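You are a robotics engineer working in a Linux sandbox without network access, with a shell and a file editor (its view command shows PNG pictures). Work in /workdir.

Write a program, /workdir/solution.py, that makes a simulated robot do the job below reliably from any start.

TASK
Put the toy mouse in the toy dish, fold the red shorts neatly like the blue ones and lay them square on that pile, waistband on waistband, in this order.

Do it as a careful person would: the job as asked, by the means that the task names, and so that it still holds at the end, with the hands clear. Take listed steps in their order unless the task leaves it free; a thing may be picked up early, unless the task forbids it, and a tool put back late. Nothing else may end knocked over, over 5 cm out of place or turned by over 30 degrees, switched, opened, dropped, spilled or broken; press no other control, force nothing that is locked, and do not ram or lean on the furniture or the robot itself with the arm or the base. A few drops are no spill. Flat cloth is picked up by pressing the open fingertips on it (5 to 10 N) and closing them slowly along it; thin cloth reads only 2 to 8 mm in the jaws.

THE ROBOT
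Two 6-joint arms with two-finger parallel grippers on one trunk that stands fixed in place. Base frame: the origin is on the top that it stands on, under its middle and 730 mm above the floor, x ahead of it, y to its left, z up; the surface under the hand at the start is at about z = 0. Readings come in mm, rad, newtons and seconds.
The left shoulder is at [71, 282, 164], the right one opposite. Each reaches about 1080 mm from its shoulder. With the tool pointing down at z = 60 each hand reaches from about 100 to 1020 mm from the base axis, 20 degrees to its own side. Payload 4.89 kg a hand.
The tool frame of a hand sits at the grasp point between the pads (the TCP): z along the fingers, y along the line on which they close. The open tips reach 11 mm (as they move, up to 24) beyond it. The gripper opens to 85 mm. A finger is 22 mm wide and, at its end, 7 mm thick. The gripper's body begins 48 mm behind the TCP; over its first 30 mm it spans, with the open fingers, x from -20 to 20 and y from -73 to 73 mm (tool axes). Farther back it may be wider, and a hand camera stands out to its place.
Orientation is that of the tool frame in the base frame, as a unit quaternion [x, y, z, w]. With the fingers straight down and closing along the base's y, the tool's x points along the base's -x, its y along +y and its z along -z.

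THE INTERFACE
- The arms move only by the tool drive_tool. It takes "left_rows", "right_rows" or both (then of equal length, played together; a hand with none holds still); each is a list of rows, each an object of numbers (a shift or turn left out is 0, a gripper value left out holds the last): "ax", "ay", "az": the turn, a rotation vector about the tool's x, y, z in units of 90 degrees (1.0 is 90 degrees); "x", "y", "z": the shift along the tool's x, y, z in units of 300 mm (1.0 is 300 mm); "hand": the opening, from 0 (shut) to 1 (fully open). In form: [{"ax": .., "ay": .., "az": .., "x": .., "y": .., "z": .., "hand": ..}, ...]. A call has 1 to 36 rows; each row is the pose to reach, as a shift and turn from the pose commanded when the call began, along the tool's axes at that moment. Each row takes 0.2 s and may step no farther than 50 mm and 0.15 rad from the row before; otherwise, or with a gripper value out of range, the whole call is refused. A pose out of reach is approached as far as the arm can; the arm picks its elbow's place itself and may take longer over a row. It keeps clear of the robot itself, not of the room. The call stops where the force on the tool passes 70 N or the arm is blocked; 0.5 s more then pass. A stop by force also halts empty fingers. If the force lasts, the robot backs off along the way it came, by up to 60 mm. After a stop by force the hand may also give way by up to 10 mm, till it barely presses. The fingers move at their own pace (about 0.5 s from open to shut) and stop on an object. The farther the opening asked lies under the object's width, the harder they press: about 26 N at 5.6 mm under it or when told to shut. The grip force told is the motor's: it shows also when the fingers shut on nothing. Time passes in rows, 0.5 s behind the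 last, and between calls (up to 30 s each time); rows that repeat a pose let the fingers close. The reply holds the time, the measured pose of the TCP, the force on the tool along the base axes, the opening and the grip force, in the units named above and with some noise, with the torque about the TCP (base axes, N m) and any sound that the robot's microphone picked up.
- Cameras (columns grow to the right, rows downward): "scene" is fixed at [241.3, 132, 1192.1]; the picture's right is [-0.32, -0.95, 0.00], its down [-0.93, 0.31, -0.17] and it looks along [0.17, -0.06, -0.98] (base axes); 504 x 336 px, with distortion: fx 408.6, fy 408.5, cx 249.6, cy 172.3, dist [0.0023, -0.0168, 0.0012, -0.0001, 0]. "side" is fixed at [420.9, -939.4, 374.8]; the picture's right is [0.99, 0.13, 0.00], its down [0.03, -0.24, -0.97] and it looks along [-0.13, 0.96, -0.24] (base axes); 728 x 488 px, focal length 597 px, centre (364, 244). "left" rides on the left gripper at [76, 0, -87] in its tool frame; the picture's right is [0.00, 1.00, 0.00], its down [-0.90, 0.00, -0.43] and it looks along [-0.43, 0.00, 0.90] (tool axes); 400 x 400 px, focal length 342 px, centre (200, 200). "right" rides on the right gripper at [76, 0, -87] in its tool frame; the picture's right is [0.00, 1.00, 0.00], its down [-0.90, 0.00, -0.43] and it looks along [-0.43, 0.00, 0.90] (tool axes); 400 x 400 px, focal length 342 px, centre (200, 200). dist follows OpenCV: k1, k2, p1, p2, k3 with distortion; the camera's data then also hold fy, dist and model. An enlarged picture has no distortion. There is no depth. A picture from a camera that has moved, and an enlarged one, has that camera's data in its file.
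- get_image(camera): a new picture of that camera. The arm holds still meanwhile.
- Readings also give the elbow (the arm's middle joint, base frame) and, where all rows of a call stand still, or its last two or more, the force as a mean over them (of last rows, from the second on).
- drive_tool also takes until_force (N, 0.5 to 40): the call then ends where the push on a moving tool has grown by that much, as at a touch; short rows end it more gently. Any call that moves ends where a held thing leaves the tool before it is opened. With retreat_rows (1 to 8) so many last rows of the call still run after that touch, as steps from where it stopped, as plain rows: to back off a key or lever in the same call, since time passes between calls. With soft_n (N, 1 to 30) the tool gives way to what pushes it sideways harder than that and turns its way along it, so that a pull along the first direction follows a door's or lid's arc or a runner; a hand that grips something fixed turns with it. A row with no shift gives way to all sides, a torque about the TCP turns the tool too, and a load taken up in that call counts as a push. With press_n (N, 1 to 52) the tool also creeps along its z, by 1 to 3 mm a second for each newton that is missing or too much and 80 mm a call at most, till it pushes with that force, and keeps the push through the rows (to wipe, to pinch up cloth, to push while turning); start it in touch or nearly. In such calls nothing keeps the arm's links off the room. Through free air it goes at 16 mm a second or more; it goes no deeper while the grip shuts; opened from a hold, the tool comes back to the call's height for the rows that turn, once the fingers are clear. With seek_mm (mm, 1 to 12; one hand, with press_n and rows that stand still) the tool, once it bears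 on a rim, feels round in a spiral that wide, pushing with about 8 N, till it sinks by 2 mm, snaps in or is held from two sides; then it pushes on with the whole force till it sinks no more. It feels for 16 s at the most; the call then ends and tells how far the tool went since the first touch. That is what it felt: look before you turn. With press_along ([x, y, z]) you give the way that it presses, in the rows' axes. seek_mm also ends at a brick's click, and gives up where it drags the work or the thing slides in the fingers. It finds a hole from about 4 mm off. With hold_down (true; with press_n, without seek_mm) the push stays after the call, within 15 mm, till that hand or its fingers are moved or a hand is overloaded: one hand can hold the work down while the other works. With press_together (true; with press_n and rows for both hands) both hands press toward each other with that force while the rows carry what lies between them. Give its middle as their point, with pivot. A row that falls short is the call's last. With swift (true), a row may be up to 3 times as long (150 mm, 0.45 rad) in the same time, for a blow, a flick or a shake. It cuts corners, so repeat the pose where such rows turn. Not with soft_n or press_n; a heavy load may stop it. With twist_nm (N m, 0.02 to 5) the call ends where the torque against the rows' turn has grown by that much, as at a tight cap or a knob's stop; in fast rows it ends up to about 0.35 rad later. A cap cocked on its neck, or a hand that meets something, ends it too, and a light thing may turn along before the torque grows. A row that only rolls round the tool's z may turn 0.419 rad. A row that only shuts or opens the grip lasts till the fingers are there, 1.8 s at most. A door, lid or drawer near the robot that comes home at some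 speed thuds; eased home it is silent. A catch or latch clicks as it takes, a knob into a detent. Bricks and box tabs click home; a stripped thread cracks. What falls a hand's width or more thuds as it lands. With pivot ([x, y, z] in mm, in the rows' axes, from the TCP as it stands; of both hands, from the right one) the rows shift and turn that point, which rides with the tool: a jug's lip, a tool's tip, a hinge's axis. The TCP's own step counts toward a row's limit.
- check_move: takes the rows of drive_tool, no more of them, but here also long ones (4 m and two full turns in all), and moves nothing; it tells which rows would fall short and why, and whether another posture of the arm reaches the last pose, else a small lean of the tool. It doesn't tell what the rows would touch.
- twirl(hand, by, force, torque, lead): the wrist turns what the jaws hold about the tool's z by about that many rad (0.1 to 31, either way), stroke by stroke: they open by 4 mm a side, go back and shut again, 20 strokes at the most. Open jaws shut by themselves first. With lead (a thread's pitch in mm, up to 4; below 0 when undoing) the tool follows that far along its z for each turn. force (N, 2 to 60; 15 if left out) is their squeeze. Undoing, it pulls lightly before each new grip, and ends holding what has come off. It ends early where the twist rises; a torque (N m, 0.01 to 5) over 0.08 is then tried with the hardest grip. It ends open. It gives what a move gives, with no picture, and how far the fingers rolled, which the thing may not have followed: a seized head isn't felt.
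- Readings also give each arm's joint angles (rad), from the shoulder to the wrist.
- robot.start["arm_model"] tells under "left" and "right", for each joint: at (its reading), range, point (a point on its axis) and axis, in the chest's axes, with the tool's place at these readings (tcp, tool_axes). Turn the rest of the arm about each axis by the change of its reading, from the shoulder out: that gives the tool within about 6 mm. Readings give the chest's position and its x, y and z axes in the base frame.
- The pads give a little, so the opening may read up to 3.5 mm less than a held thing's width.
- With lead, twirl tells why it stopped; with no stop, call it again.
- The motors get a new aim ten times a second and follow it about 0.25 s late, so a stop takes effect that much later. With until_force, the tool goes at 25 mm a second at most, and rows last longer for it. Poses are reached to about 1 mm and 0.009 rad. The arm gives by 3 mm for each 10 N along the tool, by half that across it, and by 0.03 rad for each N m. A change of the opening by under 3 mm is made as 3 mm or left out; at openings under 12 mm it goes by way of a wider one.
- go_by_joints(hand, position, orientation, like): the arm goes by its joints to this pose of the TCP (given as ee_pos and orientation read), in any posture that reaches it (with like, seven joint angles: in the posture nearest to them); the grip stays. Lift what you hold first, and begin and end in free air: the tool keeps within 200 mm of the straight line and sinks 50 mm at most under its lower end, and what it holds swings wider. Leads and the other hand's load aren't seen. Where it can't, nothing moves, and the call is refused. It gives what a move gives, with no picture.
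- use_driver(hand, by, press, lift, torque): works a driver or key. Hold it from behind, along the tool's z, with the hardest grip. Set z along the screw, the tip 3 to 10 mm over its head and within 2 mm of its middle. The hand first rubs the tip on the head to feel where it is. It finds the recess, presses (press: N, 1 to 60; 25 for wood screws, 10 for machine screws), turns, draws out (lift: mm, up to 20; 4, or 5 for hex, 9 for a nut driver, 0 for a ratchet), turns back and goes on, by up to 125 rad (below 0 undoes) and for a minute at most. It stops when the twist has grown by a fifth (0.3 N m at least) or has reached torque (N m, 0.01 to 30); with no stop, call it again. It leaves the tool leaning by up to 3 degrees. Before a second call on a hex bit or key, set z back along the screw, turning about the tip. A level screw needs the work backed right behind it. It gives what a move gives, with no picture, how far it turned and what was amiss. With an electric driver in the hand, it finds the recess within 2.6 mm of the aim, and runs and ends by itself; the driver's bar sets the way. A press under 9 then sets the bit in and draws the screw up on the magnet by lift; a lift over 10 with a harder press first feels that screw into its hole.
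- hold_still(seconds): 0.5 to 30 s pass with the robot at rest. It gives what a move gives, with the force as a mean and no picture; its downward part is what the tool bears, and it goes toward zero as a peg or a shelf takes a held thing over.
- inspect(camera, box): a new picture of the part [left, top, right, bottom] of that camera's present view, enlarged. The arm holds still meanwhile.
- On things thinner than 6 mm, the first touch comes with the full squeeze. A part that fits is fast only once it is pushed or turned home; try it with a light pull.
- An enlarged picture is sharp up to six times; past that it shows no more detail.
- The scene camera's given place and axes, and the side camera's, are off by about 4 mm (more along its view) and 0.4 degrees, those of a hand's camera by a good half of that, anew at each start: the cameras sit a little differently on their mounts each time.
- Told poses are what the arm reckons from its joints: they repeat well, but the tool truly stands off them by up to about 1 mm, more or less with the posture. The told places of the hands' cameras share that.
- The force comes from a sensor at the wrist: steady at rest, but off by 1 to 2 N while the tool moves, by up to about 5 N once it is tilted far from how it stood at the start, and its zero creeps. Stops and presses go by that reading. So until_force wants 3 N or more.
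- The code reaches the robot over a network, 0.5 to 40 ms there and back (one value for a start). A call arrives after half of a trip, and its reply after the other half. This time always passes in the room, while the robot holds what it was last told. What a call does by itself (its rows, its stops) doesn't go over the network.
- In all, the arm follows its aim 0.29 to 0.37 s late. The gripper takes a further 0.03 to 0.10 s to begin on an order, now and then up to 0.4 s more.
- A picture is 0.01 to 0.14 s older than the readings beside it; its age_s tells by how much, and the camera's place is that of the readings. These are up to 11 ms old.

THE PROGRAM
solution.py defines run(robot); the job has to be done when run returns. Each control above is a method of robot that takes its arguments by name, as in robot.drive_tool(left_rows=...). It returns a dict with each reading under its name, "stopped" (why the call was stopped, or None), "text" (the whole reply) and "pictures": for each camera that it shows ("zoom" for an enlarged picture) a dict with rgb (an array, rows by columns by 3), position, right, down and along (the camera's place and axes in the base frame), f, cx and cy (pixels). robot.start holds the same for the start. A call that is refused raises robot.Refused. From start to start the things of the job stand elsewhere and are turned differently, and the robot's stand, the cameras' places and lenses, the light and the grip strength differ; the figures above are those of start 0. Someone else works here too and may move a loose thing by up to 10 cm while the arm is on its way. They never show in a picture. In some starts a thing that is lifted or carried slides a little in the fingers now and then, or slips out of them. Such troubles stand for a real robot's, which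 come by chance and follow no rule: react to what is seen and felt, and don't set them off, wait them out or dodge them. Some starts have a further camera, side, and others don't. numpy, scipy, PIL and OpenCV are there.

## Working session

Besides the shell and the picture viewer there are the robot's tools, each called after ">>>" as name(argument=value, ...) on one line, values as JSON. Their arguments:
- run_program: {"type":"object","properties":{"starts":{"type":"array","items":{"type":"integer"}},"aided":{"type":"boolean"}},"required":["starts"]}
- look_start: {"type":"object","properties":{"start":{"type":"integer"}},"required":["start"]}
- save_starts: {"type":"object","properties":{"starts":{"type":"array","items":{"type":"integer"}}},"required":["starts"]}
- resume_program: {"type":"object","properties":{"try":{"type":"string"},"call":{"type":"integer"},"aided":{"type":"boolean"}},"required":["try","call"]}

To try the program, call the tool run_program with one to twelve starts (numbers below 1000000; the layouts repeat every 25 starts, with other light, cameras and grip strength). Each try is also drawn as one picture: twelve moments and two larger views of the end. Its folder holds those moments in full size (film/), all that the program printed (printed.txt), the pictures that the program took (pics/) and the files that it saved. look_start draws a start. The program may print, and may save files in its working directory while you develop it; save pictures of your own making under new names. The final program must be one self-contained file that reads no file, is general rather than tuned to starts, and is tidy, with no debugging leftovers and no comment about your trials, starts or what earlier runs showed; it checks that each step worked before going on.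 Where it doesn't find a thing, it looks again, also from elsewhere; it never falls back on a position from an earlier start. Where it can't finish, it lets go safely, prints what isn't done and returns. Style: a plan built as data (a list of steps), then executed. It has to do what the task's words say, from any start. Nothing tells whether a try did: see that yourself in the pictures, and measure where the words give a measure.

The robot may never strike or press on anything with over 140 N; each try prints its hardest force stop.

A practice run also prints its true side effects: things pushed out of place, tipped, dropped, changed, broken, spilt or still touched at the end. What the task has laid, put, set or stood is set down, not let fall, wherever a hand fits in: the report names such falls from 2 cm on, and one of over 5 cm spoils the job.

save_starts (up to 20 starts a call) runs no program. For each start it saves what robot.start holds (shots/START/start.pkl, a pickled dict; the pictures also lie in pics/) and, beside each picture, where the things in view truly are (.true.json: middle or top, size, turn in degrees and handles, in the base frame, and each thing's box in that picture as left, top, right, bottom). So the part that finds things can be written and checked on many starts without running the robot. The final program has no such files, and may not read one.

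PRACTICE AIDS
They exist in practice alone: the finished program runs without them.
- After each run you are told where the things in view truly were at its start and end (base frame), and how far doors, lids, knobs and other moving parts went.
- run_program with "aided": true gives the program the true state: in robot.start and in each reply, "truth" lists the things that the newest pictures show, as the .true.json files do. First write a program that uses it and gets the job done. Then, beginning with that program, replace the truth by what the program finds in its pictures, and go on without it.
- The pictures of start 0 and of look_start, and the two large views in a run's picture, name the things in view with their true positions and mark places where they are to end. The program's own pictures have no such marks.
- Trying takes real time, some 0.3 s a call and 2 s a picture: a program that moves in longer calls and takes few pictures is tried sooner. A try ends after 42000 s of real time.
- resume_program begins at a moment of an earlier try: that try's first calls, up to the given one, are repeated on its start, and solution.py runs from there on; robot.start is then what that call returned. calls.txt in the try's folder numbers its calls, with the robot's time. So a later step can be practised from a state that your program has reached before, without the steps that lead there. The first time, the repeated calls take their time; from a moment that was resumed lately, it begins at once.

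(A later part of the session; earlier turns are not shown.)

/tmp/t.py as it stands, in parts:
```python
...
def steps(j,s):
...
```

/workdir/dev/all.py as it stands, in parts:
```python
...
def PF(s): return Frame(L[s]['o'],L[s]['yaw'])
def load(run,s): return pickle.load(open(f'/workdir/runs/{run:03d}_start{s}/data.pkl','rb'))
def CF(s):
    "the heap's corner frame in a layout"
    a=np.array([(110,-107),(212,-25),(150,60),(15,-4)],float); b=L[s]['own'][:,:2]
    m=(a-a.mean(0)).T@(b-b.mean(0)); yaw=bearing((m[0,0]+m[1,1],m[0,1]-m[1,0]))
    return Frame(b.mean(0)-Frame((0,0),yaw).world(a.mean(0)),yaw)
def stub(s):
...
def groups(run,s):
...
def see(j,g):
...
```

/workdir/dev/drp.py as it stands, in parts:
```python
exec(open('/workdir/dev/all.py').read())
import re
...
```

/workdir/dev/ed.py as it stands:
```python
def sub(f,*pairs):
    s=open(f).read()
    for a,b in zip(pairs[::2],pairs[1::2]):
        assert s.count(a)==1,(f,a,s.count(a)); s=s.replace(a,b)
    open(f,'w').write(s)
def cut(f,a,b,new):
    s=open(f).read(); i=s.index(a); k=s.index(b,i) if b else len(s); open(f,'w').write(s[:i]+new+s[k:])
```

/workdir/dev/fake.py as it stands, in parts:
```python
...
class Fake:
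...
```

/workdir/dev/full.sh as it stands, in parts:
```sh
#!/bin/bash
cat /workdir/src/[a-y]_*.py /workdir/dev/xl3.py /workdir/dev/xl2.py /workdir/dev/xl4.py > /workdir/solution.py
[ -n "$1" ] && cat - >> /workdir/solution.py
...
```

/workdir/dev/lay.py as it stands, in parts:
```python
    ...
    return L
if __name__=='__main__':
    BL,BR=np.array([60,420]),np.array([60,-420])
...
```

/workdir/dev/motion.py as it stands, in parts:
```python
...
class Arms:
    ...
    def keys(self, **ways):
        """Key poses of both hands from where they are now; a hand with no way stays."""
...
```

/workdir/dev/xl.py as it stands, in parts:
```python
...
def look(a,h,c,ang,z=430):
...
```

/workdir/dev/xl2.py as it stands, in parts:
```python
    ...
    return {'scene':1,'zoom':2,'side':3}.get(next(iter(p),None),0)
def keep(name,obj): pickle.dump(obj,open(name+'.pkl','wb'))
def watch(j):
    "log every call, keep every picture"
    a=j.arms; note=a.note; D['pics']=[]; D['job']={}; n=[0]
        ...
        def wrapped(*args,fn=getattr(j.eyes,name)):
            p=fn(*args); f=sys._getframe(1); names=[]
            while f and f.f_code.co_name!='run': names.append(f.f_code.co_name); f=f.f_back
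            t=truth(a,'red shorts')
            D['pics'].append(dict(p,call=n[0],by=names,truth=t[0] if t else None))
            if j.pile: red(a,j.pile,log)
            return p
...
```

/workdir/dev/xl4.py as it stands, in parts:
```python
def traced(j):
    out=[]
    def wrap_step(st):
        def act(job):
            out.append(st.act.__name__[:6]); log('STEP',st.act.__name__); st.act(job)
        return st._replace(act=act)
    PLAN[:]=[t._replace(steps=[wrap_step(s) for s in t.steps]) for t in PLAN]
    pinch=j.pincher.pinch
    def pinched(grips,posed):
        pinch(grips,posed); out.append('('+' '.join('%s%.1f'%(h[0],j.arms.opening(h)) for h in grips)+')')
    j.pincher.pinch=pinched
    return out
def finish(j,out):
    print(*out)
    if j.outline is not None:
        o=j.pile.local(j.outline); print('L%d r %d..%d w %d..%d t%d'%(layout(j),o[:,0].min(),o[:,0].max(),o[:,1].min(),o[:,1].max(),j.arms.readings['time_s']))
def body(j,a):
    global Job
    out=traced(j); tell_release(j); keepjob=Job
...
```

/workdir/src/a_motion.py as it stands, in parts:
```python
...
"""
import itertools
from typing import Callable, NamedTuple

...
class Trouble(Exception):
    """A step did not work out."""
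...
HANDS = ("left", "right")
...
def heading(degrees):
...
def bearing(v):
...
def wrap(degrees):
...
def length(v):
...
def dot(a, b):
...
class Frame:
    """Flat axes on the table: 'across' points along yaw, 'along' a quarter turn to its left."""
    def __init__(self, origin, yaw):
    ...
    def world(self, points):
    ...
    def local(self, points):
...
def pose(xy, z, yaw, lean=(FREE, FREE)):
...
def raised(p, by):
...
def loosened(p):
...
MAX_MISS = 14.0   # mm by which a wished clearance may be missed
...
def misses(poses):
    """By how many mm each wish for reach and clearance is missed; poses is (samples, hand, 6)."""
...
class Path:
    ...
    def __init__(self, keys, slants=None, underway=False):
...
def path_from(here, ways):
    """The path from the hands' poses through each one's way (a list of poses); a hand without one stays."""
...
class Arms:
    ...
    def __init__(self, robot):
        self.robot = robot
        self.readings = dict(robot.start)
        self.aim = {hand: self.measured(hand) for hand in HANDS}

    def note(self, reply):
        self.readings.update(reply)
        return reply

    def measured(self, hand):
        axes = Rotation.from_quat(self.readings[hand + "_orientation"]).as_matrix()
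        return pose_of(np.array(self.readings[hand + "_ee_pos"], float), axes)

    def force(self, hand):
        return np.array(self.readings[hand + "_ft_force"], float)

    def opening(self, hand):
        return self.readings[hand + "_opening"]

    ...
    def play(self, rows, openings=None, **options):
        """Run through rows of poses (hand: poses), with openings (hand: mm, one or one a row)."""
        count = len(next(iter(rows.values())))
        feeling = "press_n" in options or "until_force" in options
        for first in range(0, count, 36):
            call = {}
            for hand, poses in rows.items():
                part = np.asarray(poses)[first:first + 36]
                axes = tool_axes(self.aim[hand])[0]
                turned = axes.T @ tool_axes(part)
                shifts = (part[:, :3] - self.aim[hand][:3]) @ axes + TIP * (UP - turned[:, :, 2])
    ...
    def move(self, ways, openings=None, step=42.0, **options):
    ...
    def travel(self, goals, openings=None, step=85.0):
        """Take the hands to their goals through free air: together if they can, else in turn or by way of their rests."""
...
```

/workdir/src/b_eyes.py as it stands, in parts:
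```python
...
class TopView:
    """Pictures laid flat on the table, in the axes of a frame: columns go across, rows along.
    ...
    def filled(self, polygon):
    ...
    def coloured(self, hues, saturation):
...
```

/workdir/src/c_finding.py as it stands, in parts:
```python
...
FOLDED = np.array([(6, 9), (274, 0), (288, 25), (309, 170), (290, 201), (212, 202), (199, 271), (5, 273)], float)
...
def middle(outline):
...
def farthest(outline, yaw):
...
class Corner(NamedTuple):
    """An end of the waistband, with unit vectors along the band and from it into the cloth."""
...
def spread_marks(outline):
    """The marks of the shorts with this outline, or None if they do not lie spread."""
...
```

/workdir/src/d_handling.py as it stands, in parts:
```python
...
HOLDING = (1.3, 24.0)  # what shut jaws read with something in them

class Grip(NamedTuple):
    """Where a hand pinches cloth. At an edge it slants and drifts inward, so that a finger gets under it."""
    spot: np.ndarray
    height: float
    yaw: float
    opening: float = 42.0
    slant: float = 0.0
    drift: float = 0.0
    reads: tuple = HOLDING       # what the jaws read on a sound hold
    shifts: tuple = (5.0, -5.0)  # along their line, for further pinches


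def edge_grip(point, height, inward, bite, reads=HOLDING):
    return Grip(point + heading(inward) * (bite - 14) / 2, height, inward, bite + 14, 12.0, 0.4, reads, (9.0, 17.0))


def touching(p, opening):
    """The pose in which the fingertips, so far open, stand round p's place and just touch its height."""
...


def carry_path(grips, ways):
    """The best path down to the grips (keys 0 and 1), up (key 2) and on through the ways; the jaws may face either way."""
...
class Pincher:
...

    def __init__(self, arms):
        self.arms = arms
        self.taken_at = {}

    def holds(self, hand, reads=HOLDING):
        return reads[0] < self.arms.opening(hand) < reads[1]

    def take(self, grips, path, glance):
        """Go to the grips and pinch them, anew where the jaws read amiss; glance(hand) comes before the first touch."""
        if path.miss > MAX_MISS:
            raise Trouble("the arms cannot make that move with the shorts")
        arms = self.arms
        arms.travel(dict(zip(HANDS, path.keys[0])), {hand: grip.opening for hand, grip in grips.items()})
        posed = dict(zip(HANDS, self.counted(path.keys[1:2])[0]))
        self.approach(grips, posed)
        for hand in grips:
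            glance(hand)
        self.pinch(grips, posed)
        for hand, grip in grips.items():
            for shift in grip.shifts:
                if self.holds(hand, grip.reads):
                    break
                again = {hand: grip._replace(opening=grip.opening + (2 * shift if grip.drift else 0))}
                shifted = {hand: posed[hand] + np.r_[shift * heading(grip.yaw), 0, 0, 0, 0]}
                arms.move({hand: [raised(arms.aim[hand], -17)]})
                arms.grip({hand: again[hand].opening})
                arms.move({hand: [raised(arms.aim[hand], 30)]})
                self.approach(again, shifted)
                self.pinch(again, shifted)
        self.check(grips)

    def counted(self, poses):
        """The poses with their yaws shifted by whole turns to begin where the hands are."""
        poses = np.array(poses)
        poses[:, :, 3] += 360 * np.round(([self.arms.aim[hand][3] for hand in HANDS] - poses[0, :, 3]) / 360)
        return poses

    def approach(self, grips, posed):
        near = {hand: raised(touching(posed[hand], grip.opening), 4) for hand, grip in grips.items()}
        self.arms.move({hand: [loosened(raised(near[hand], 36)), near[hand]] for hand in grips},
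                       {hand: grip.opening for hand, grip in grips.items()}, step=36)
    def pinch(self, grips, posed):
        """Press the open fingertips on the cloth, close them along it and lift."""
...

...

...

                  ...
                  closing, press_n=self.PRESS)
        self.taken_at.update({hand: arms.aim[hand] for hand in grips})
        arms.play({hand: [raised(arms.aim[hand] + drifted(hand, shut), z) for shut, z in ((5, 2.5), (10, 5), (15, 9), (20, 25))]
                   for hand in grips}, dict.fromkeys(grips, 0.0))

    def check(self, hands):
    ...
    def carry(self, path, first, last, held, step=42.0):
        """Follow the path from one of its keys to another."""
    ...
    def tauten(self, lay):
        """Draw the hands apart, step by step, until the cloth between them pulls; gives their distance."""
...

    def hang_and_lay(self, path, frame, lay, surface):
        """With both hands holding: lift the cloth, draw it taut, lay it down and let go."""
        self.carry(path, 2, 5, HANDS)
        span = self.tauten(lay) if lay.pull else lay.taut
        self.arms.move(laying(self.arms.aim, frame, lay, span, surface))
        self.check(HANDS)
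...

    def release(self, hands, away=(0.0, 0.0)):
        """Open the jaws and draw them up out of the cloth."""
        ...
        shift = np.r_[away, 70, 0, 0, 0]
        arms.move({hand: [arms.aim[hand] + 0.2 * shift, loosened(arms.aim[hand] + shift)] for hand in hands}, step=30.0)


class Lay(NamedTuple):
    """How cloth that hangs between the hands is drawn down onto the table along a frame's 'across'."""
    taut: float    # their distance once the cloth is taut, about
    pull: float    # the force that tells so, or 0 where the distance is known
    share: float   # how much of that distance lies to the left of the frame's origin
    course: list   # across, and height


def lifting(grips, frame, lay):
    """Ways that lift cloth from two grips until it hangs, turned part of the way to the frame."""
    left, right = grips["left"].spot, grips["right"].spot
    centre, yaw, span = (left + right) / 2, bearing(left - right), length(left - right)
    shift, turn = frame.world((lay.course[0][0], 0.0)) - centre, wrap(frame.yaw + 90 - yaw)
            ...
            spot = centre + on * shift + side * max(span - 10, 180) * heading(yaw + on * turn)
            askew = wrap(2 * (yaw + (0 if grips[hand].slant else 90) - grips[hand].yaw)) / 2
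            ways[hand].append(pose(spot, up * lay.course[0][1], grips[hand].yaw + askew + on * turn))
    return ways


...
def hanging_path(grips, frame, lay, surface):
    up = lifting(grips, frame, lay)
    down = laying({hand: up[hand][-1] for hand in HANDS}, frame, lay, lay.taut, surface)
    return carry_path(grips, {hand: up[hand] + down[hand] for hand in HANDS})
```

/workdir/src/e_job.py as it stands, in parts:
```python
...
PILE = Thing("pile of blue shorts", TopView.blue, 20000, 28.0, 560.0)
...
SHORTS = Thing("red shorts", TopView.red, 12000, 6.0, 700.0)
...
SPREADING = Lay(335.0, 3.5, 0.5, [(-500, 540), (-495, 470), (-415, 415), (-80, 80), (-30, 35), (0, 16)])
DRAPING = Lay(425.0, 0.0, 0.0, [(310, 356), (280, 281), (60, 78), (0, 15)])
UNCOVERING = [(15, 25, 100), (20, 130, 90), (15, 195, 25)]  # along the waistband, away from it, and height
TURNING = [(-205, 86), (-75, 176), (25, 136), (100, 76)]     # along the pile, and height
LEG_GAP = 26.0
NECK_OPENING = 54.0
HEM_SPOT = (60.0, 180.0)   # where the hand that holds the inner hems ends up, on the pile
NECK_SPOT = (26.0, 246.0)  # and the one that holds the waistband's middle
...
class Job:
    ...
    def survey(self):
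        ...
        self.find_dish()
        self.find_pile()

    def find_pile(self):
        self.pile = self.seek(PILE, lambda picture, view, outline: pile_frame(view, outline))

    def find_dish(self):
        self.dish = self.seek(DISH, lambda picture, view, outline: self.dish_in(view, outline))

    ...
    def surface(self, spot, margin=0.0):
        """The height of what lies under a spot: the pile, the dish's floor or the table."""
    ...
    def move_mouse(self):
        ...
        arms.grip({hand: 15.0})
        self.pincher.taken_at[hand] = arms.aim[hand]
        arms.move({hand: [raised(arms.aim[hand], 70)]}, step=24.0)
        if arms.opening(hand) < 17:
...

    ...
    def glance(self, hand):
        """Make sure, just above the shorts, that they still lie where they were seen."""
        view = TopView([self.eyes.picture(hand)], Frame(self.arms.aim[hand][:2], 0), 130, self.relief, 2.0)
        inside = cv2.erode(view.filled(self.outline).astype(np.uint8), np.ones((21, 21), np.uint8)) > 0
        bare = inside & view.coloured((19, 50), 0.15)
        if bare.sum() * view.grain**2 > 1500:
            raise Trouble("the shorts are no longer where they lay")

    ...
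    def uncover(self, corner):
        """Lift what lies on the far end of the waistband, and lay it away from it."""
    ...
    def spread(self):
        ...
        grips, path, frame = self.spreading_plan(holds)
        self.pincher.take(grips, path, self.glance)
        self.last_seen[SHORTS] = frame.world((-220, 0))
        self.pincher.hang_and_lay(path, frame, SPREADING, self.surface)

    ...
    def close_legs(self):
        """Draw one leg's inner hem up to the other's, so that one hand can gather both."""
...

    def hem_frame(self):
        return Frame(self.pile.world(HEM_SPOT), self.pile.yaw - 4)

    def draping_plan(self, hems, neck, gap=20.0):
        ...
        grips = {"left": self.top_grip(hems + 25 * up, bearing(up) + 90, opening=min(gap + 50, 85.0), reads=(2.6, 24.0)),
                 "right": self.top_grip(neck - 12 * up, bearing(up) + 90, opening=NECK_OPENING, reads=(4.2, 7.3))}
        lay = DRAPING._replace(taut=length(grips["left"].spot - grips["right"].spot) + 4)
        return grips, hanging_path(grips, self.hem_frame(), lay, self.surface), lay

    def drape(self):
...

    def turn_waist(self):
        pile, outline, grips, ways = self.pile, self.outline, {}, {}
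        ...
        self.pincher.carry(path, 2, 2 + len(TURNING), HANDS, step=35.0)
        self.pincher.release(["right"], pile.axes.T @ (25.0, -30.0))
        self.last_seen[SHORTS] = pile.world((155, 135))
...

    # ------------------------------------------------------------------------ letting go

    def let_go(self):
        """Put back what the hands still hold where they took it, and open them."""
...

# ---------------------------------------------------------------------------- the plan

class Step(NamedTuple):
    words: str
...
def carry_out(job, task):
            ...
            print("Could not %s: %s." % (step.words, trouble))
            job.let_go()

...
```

View /workdir/v/a.png

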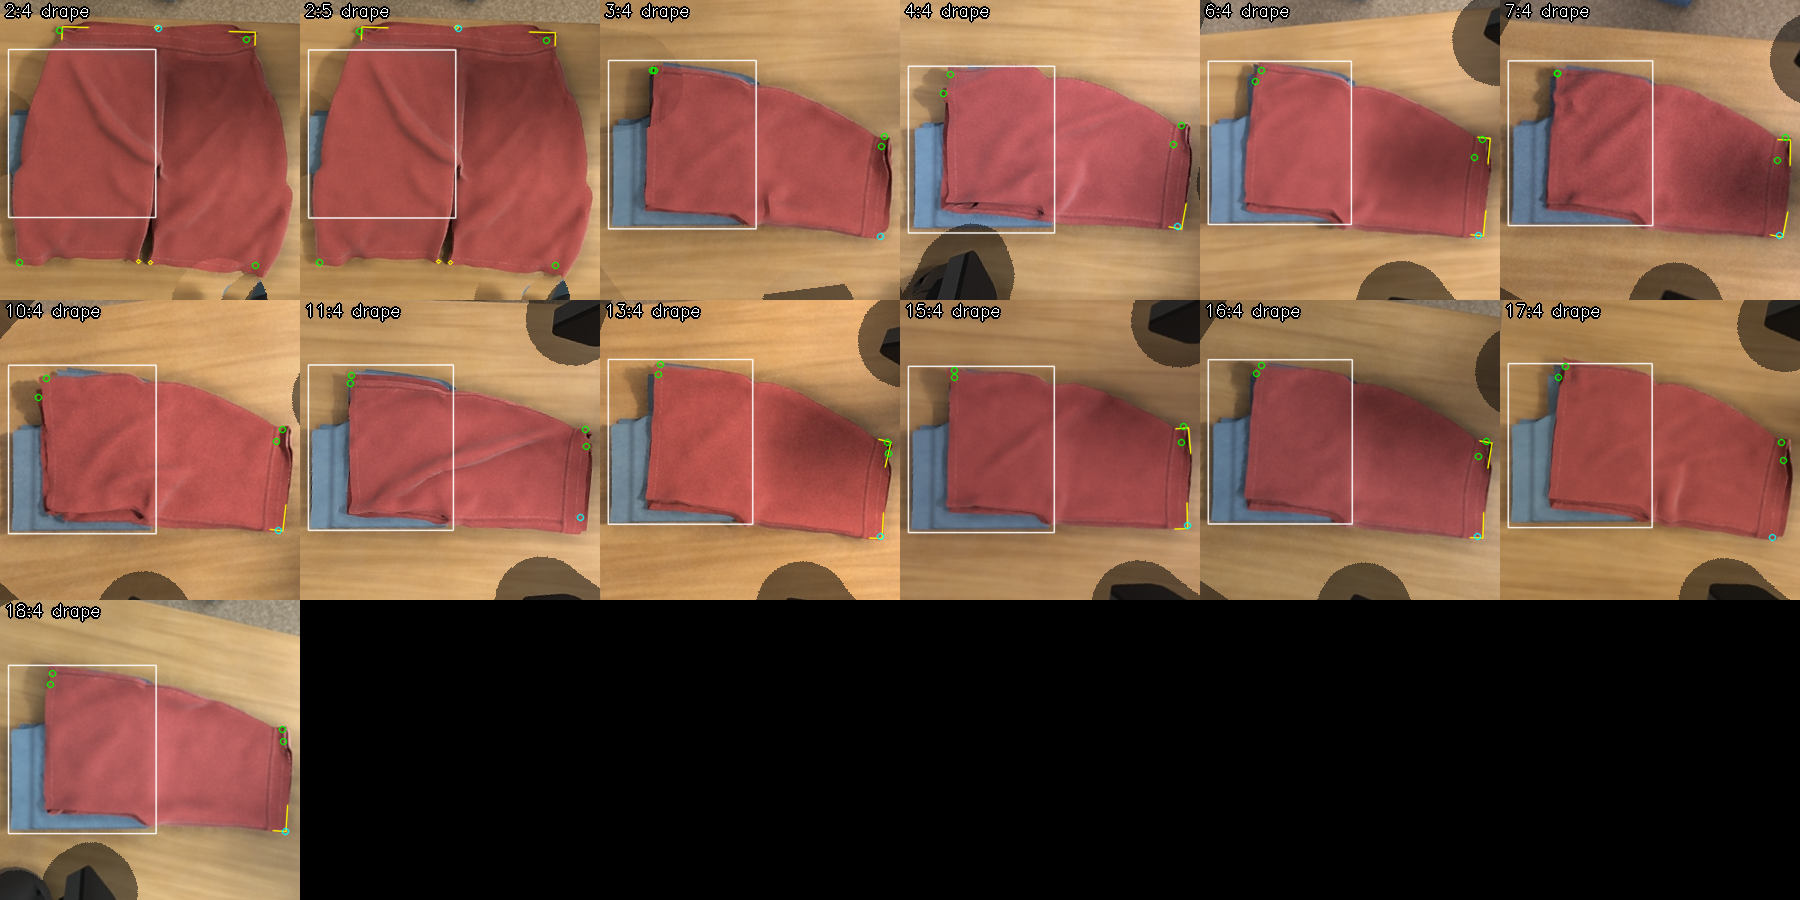

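```bash
cd /workdir && cp -r src /tmp/src_038 && python3 - <<'E'
exec(open('/workdir/dev/ed.py').read())
A='/workdir/src/a_motion.py'; Dd='/workdir/src/d_handling.py'; E='/workdir/src/e_job.py'
sub(A,'''        self.aim = {hand: self.measured(hand) for hand in HANDS}

''','''        self.aim = {hand: self.measured(hand) for hand in HANDS}
        self.trail = []  # the poses that the hands went through since the last grip

''','''            for hand, poses in rows.items():
                self.aim[hand] = np.array(poses[min(first + 36, count) - 1])
            short =''','''            passed = np.stack([np.broadcast_to(rows.get(hand, self.aim[hand]), (count, 6)) for hand in HANDS], 1)[first:first + 36]
            self.aim = dict(zip(HANDS, passed[-1].copy()))
            away = length(passed[..., :3] - [self.measured(hand)[:3] for hand in HANDS]).sum(1)
            self.trail += list(passed[:np.argmin(away) + 1])
            short =''')
cut(Dd,'class Grip(','def touching(','''class Grip(NamedTuple):
    """Where a hand pinches cloth. At an edge it slants and drifts inward, so that a finger gets under it."""
    spot: np.ndarray
    height: float
    yaw: float
    opening: float = 42.0
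    slant: float = 0.0
    drift: float = 0.0
    reads: tuple = HOLDING      # what the jaws read on a sound hold
    deeper: tuple = (0.0, 0.0)  # the step into the cloth after a pinch that caught too little


def edge_grip(point, height, inward, bite, reads=HOLDING):
    return Grip(point + heading(inward) * (bite - 14) / 2, height, inward, bite + 14, 12.0, 0.4, reads, 8 * heading(inward))


''')
cut(Dd,'''    def __init__(self, arms):''','''    def counted(''','''    def __init__(self, arms):
        self.arms = arms

    def holds(self, hand, reads=HOLDING):
        return reads[0] < self.arms.opening(hand) < reads[1]

    def take(self, grips, path, glance):
        """Go to the grips and pinch them, anew where the jaws read amiss; gives how often each hand had to.

        glance(hand) comes before the first touch."""
        if path.miss > MAX_MISS:
            raise Trouble("the arms cannot make that move with the shorts")
        self.arms.travel(dict(zip(HANDS, path.keys[0])), {hand: grip.opening for hand, grip in grips.items()})
        posed = dict(zip(HANDS, self.counted(path.keys[1:2])[0]))
        self.approach(grips, posed)
        for hand in grips:
            glance(hand)
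        self.pinch(grips, posed)
        repeats = {hand: self.pinch_anew(hand, grip, posed[hand]) for hand, grip in grips.items()}
        self.check(grips)
        return repeats

    def pinch_anew(self, hand, grip, posed):
        """Until the hold is sound: deeper where it was too thin, a little to one side where it was too thick."""
        arms = self.arms
        for repeats, side in enumerate((5.0, -5.0)):
            if self.holds(hand, grip.reads):
                return repeats
            shift = side * heading(grip.yaw)
            if arms.opening(hand) <= grip.reads[0]:
                posed, shift = posed + np.r_[grip.deeper, 0, 0, 0, 0], (0.0, 0.0)
                grip = grip._replace(opening=min(grip.opening + 2 * dot(grip.deeper, heading(grip.yaw)), 80.0))
            arms.move({hand: [raised(arms.aim[hand], -17)]})
            arms.grip({hand: grip.opening})
            arms.move({hand: [raised(arms.aim[hand], 30)]})
            again = {hand: grip}, {hand: posed + np.r_[shift, 0, 0, 0, 0]}
            self.approach(*again)
            self.pinch(*again)
        return 2

''')
sub(Dd,"        self.taken_at.update({hand: arms.aim[hand] for hand in grips})\n","        arms.trail = []\n",
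'''    def hang_and_lay(self, path, frame, lay, surface):''','''    def hang_and_lay(self, frame, lay, surface):''',
'''        self.carry(path, 2, 5, HANDS)
        span = self.tauten(lay) if lay.pull else lay.taut
''','''        span = length(self.arms.aim["left"][:2] - self.arms.aim["right"][:2]) + 4
        self.arms.move(lifting(self.arms.aim, frame, lay))
        self.check(HANDS)
        if lay.pull:
            span = self.tauten(lay)
''',
'''        arms.move({hand: [arms.aim[hand] + 0.2 * shift, loosened(arms.aim[hand] + shift)] for hand in hands}, step=30.0)
''','''        arms.move({hand: [arms.aim[hand] + 0.2 * shift, loosened(arms.aim[hand] + shift)] for hand in hands}, step=30.0)

    def put_back(self):
        """Take what the hands still hold back the way it came, and let it go."""
        if self.arms.trail and any(self.holds(hand) for hand in HANDS):
            with contextlib.suppress(Trouble):
                self.arms.follow([self.arms.trail[-1]] + self.arms.trail[:1:-1], step=35.0)
        self.release(HANDS)
''',
'''def lifting(grips, frame, lay):
    """Ways that lift cloth from two grips until it hangs, turned part of the way to the frame."""
    left, right = grips["left"].spot, grips["right"].spot
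''','''def lifting(holding, frame, lay):
    """Ways from the hands' poses that lift cloth until it hangs, turned part of the way to the frame."""
    left, right = holding["left"][:2], holding["right"][:2]
''','''            askew = wrap(2 * (yaw + (0 if grips[hand].slant else 90) - grips[hand].yaw)) / 2
            ways[hand].append(pose(spot, up * lay.course[0][1], grips[hand].yaw + askew + on * turn))''',
'''            askew = wrap(2 * (yaw + 90 - holding[hand][3])) / 2
            ways[hand].append(pose(spot, up * lay.course[0][1], holding[hand][3] + askew + on * turn))''',
'''    up = lifting(grips, frame, lay)
''','''    up = lifting({hand: pose(grip.spot, grip.height, grip.yaw) for hand, grip in grips.items()}, frame, lay)
''',
'''    pull: float    # the force that tells so, or 0 where the distance is known''','''    pull: float    # the force that tells so, or 0 where it was taut as it lay''')
sub(A,'import itertools\n','import contextlib\nimport itertools\n')
sub(E,"        self.pincher.taken_at[hand] = arms.aim[hand]\n","        arms.trail = [np.array([arms.aim[h] for h in HANDS])] * 3\n",
"self.pincher.hang_and_lay(path, frame, SPREADING, self.surface)","self.pincher.hang_and_lay(frame, SPREADING, self.surface)",
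'''        inside = cv2.erode(view.filled(self.outline).astype(np.uint8), np.ones((21, 21), np.uint8)) > 0
        bare = inside & view.coloured((19, 50), 0.15)
        if bare.sum() * view.grain**2 > 1500:
''','''        if has_moved(view, self.outline):
''',
'''    def find_dish(self):''','''    def check_pile(self):
        centre = self.pile.world(middle(FOLDED))
        view = TopView([self.eyes.look(centre, PILE.look_from)], Frame(centre, 0), 250, PILE.height, 2.0)
        if has_moved(view, self.pile.world(FOLDED)):
            self.find_pile()

    def find_dish(self):''',
'''    def hem_frame(self):
        return Frame(self.pile.world(HEM_SPOT), self.pile.yaw - 4)
''','''    def hem_frame(self, repeats=0):
        """The frame for draping; each repeated pinch gathers more waistband, which then falls out past the hand."""
        return Frame(self.pile.world(HEM_SPOT), self.pile.yaw + (-4.0, -2.0, -0.5)[repeats])
''',
'''opening=NECK_OPENING, reads=(4.2, 7.3))}
        lay = DRAPING._replace(taut=length(grips["left"].spot - grips["right"].spot) + 4)
        return grips, hanging_path(grips, self.hem_frame(), lay, self.surface), lay
''','''opening=NECK_OPENING, reads=(4.2, 7.3),
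                                        deeper=-10 * up)}
        return grips, hanging_path(grips, self.hem_frame(), DRAPING, self.surface)
''',
'''        self.find_pile()
        frame, hems = self.marks.frame, self.marks.hems
        grips, path, lay = self''','''        self.check_pile()
        frame, hems = self.marks.frame, self.marks.hems
        grips, path = self''',
'''        self.pincher.take(grips, path, self.glance)
        self.last_seen[SHORTS] = self.pile.world((150, -50))
        self.pincher.hang_and_lay(path, self.hem_frame(), lay, self.surface)''','''        repeats = self.pincher.take(grips, path, self.glance)
        self.last_seen[SHORTS] = self.pile.world((150, -50))
        self.pincher.hang_and_lay(self.hem_frame(repeats["right"]), DRAPING, self.surface)''',
"            job.let_go()","            job.pincher.put_back()",
'''TURNING = [(-205, 86), (-75, 176), (25, 136), (100, 76)]     # along the pile, and height''',
'''TURNING = [(-205, 86, 14), (-75, 176, 28), (25, 136, 25), (100, 76, 16)]  # along the pile, height, and slack''')
cut(E,'''
    # ------------------------------------------------------------------------ letting go''','''

# ---------------------------------------------------------------------------- the plan''','')
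cut(E,'''    def turn_waist(self):''','''        self.pincher.release(["right"]''','''    def waist_grips(self):
        """Grips on the ends of the doubled waistband: the left hand at the centre fold, the right at the side seams."""
        corners = [farthest(self.outline, self.pile.yaw + turn) for turn in (-135, -55)]
        band, grips = Frame(corners[0], bearing(corners[1] - corners[0])), {}
        for hand, side, level, bite, reads in (("left", 1, 20.0, 30.0, HOLDING), ("right", -1, 33.0, 50.0, (4.2, 24.0))):
            point = farthest(self.outline[np.abs(band.local(self.outline)[:, 1] - level) < 6], band.yaw + 90 + 90 * side)
            grips[hand] = edge_grip(point, self.surface(point, 10), band.yaw + 90 - 80 * side, bite, reads)
        return grips

    def turning(self, holding):
        """Ways from the hands' poses that take the waistband over the legs; the hands turn outward as it does."""
        span, ways = length(holding["left"][:2] - holding["right"][:2]), {}
        for hand, side, across in (("left", 1, NECK_SPOT[0]), ("right", -1, NECK_SPOT[0] + span)):
            across = self.pile.local(holding[hand][:2])[0], across
            ways[hand] = [pose(self.pile.world((np.interp(w, (-250, 100), across) + side * slack / 2, w)), z,
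                               holding[hand][3] + side * np.interp(w, (-250, 100), (0, 140))) for w, z, slack in TURNING]
        return ways

    def turn_waist(self):
        pile, grips = self.pile, self.waist_grips()
        self.pincher.take(grips, carry_path(grips, self.turning({hand: grip.closed() for hand, grip in grips.items()})), self.glance)
        path = path_from(self.arms.aim, self.turning(self.arms.aim))
        for first, last in ((0, 2), (2, 4)):
            self.pincher.carry(path, first, last, HANDS, step=35.0)
''')
sub(Dd,'''caught too little

''','''caught too little

    def closed(self):
        """The hand's pose once its jaws have shut."""
        return pose(self.spot + self.drift * self.opening * heading(self.yaw), self.height, self.yaw)

''','''{hand: pose(grip.spot, grip.height, grip.yaw) for hand, grip in grips.items()}''','''{hand: grip.closed() for hand, grip in grips.items()}''')
open('/workdir/src/c_finding.py','a').write('''

def has_moved(view, outline):
    """Whether bare wood shows well inside the outline that a thing had."""
    size = 2 * int(20 / view.grain) + 1
    inside = cv2.erode(view.filled(outline).astype(np.uint8), np.ones((size, size), np.uint8)) > 0
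    return (inside & view.coloured((19, 50), 0.15)).sum() * view.grain**2 > 1500
''')
E
cat > dev/dry.py <<'E'
# kinematic dry run of the cloth steps with outlines of a real try, moved into each layout
exec(open('/workdir/dev/all.py').read())
import time,traceback
class Fk(Fake):
    def drive_tool(s,**k):
        r=Fake.drive_tool(s,**k)
        for h in HANDS:
            r[h+'_ft_force']=[0,0,7. if 'press_n' in k else 0.]
            if r[h+'_opening']<1: r[h+'_opening']=s.st[h+'_opening']=5.
        return r
def samples():
    f='/workdir/dev/samples.pkl'
    if os.path.exists(f): return pickle.load(open(f,'rb'))
    j,G=groups(38,15); out=[]; F=CF(15)
    for n,(step,g,_) in enumerate(G):
        see(j,g); fr=F if n<2 else j.marks.frame if n<4 else j.pile
        out.append((fr.local(j.outline),[(fr.local(c.point),fr.axes@c.edge,fr.axes@c.inward) for c in j.corners]))
    pickle.dump(out,open(f,'wb')); return out
S=samples()
def put(j,n,F):
    o,cs=S[n]; j.outline=F.world(o); j.marks=spread_marks(j.outline) if n in(2,3) else None
    j.corners=[Corner(F.world(p),e@F.axes,i@F.axes) for p,e,i in cs]
def dry(s,steps):
    j=stub(s); j.arms.robot.__class__=Fk; j.glance=lambda h:None; j.check_pile=lambda:None; out=[]
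    tk=j.pincher.take; fo=j.arms.follow; worst=[0]
    def take(g,p,*a,**k): out.append('w%.0f | %s m%.0f'%(worst[0],''.join(h[0] for h in g),p.miss)); worst[0]=0; return tk(g,p,*a,**k)
    def follow(p,*a,**k): worst[0]=max(worst[0],misses(np.array(p)[1:]).max()); return fo(p,*a,**k)
    j.pincher.take=take; j.arms.follow=follow; j.pincher.tauten=lambda lay: lay.taut
    hl=j.pincher.hang_and_lay
    def lay(frame,*a): j.laid=frame; hl(frame,*a)
    j.pincher.hang_and_lay=lay; t=time.time()
    try: steps(j,s)
    except Exception as e: out.append('FAIL '+repr(e)[:70]+str([f.name for f in traceback.extract_tb(e.__traceback__)][2:]))
    print(s,*out,'w%.0f %.0fs'%(worst[0],time.time()-t),flush=True)
def whole(j,s):
    put(j,0,CF(s)); j.uncover(j.corners[0]); put(j,1,CF(s)); j.spread(); F=Frame(j.laid.world((10,0)),j.laid.yaw)
    put(j,2,F); j.close_legs(); put(j,3,F); j.drape(); put(j,4,j.pile); j.turn_waist()
if __name__=='__main__' and sys.argv[0].endswith('dry.py'):
    for s in map(int,sys.argv[1:]): dry(s,whole)
E
python3 dev/dry.py 15 && (python3 dev/dry.py 0 1 2 3 4 5 6 7 8 9 10 11 > /tmp/o1 & python3 dev/dry.py 12 13 14 16 17 18 19 20 21 22 23 24 > /tmp/o2; wait; cat /tmp/o1 /tmp/o2)
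```

```text
15 w0 | l m0 w0 | lr m1 w2 | l m0 w0 | lr m0 w0 | lr m4 w2 5s
0 w0 | l m0 w0 | lr m2 w2 | l m0 w0 | lr m1 w1 | lr m1 w2 10s
1 w0 | l m0 w0 | lr m2 w3 | l m0 w0 | lr m1 w1 | lr m1 w2 10s
2 w0 | l m0 w0 | lr m2 w3 | l m0 w0 | lr m0 w0 | lr m1 w2 7s
3 w0 | l m0 w0 | lr m2 w2 | r m0 w0 | lr m1 w1 | lr m2 w3 9s
4 w0 | l m0 w0 | lr m0 w0 | l m0 w0 | lr m0 w4 | lr m2 w5 6s
5 w0 | l m0 w0 | lr m6 w3 | l m0 w0 | lr m1 w1 | lr m3 w11 11s
6 w0 | l m0 w0 | lr m1 w2 | l m0 w0 | lr m1 w1 | lr m1 w2 9s
7 w0 | l m0 w0 | lr m2 w2 | l m0 w0 | lr m1 w1 | lr m1 w2 10s
8 w0 | l m0 w0 | lr m1 w1 | l m0 w0 | lr m1 w1 | lr m1 w3 10s
9 w0 | l m0 w0 | lr m0 w0 | l m0 w0 | lr m0 w0 | lr m2 w3 8s
10 w0 | l m0 w0 | lr m0 w0 | l m0 w0 | lr m0 w0 | lr m1 w2 4s
11 w0 | l m0 w0 | lr m2 w2 | l m0 w0 | lr m1 w1 | lr m1 w2 8s
12 w0 | l m0 w0 | lr m2 w3 | l m0 w0 | lr m1 w1 | lr m1 w2 8s
13 w0 | l m0 w0 | lr m1 w1 | l m0 w0 | lr m1 w1 | lr m1 w2 8s
14 w0 | l m0 w0 | lr m3 w3 | l m0 w0 | lr m0 w0 | lr m4 w2 7s
16 w0 | l m0 w0 | lr m2 w3 | l m0 w0 | lr m0 w0 | lr m1 w2 5s
17 w0 | l m0 w0 | lr m2 w2 | l m0 w0 | lr m1 w1 | lr m2 w2 10s
18 w0 | l m0 w0 | lr m0 w0 | l m0 w0 | lr m0 w0 | lr m1 w3 8s
19 w0 | l m0 w0 | lr m1 w1 | r m0 w0 | lr m1 w1 | lr m1 w3 7s
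20 w0 | l m0 w0 | lr m3 w3 | l m0 w0 | lr m0 w2 | lr m2 w2 9s
21 w0 | l m0 w0 | lr m30 FAIL Trouble('the arms cannot make that move with the shorts')['spread', 'take', 'take'] w0 33s
22 w0 | l m0 w0 | lr m0 w0 | l m0 w0 | lr m0 w0 | lr m1 w2 8s
23 w0 | l m0 w0 | lr m1 w1 | r m0 w0 | lr m1 w1 | lr m1 w4 3s
24 w0 | l m0 w0 | lr m0 w0 | l m0 w0 | lr m0 w0 | lr m1 w2 3s
```

```bash
cd /workdir && python3 - <<'E'
exec(open('/workdir/dev/ed.py').read())
A='/workdir/src/a_motion.py'; Dd='/workdir/src/d_handling.py'; E='/workdir/src/e_job.py'
sub(A,'''    def measured(self, hand):''','''    def begin_trail(self):
        self.trail = [np.array([self.aim[hand] for hand in HANDS])]

    def measured(self, hand):''')
sub(Dd,"        arms.trail = []\n","        arms.begin_trail()\n","self.arms.follow([self.arms.trail[-1]] + self.arms.trail[:1:-1], step=35.0)","self.arms.follow(self.arms.trail[::-1], step=35.0)")
sub(E,"        arms.trail = [np.array([arms.aim[h] for h in HANDS])] * 3\n","        arms.begin_trail()\n")
sub('/workdir/dev/xl4.py',"    j.pincher.pinch=pinched\n","""    j.pincher.pinch=pinched
    carry=j.pincher.carry
    def carried(path,first,last,held,**k):
        try: carry(path,first,last,held,**k)
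        finally:
            if len(held)==2: out.append('[%.1f %.1f]'%tuple(j.arms.opening(h) for h in held))
    j.pincher.carry=carried
""")
sub('/workdir/dev/xl2.py',"D['pics'].append(dict(p,","D['pics'].append(dict({k:v for k,v in p.items() if k!='hidden'},hid=(np.packbits(p['hidden']),p['hidden'].shape),",
 "def keep(name,obj): pickle.dump(obj,open(name+'.pkl','wb'))","""def keep(name,obj):
    for p in obj['pics']: p['png']=cv2.imencode('.webp',p.pop('rgb'),[cv2.IMWRITE_WEBP_QUALITY,101])[1]
    pickle.dump(obj,open(name+'.pkl','wb'))""")
sub('/workdir/dev/all.py',"def load(run,s): return pickle.load(open(f'/workdir/runs/{run:03d}_start{s}/data.pkl','rb'))","""def load(run,s):
    d=pickle.load(open(f'/workdir/runs/{run:03d}_start{s}/data.pkl','rb'))
    for p in d['pics']:
        if 'png' in p: p['rgb']=cv2.imdecode(p['png'],1); b,sh=p['hid']; p['hidden']=np.unpackbits(b)[:sh[0]*sh[1]].reshape(sh)
    return d""")
E
python3 dev/dry.py 4; dev/full.sh | tail -2; ls -la /tmp/smoke; df -h /workdir | tail -1
```

```text
4 w0 | l m0 w0 | lr m0 w0 | l m0 w0 | lr m0 w4 | lr m2 w5 3s
real 5 s
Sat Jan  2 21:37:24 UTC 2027
total 3384
drwxr-xr-x 2 agent agent    4096 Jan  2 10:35 .
drwxrwxrwt 8 root  root     4096 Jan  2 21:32 ..
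-rw-r--r-- 1 agent agent 3446521 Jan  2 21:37 data.pkl
-rw-r--r-- 1 agent agent    7190 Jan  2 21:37 log.txt
/dev/vda        252G  2.9G   79G   4% /
```

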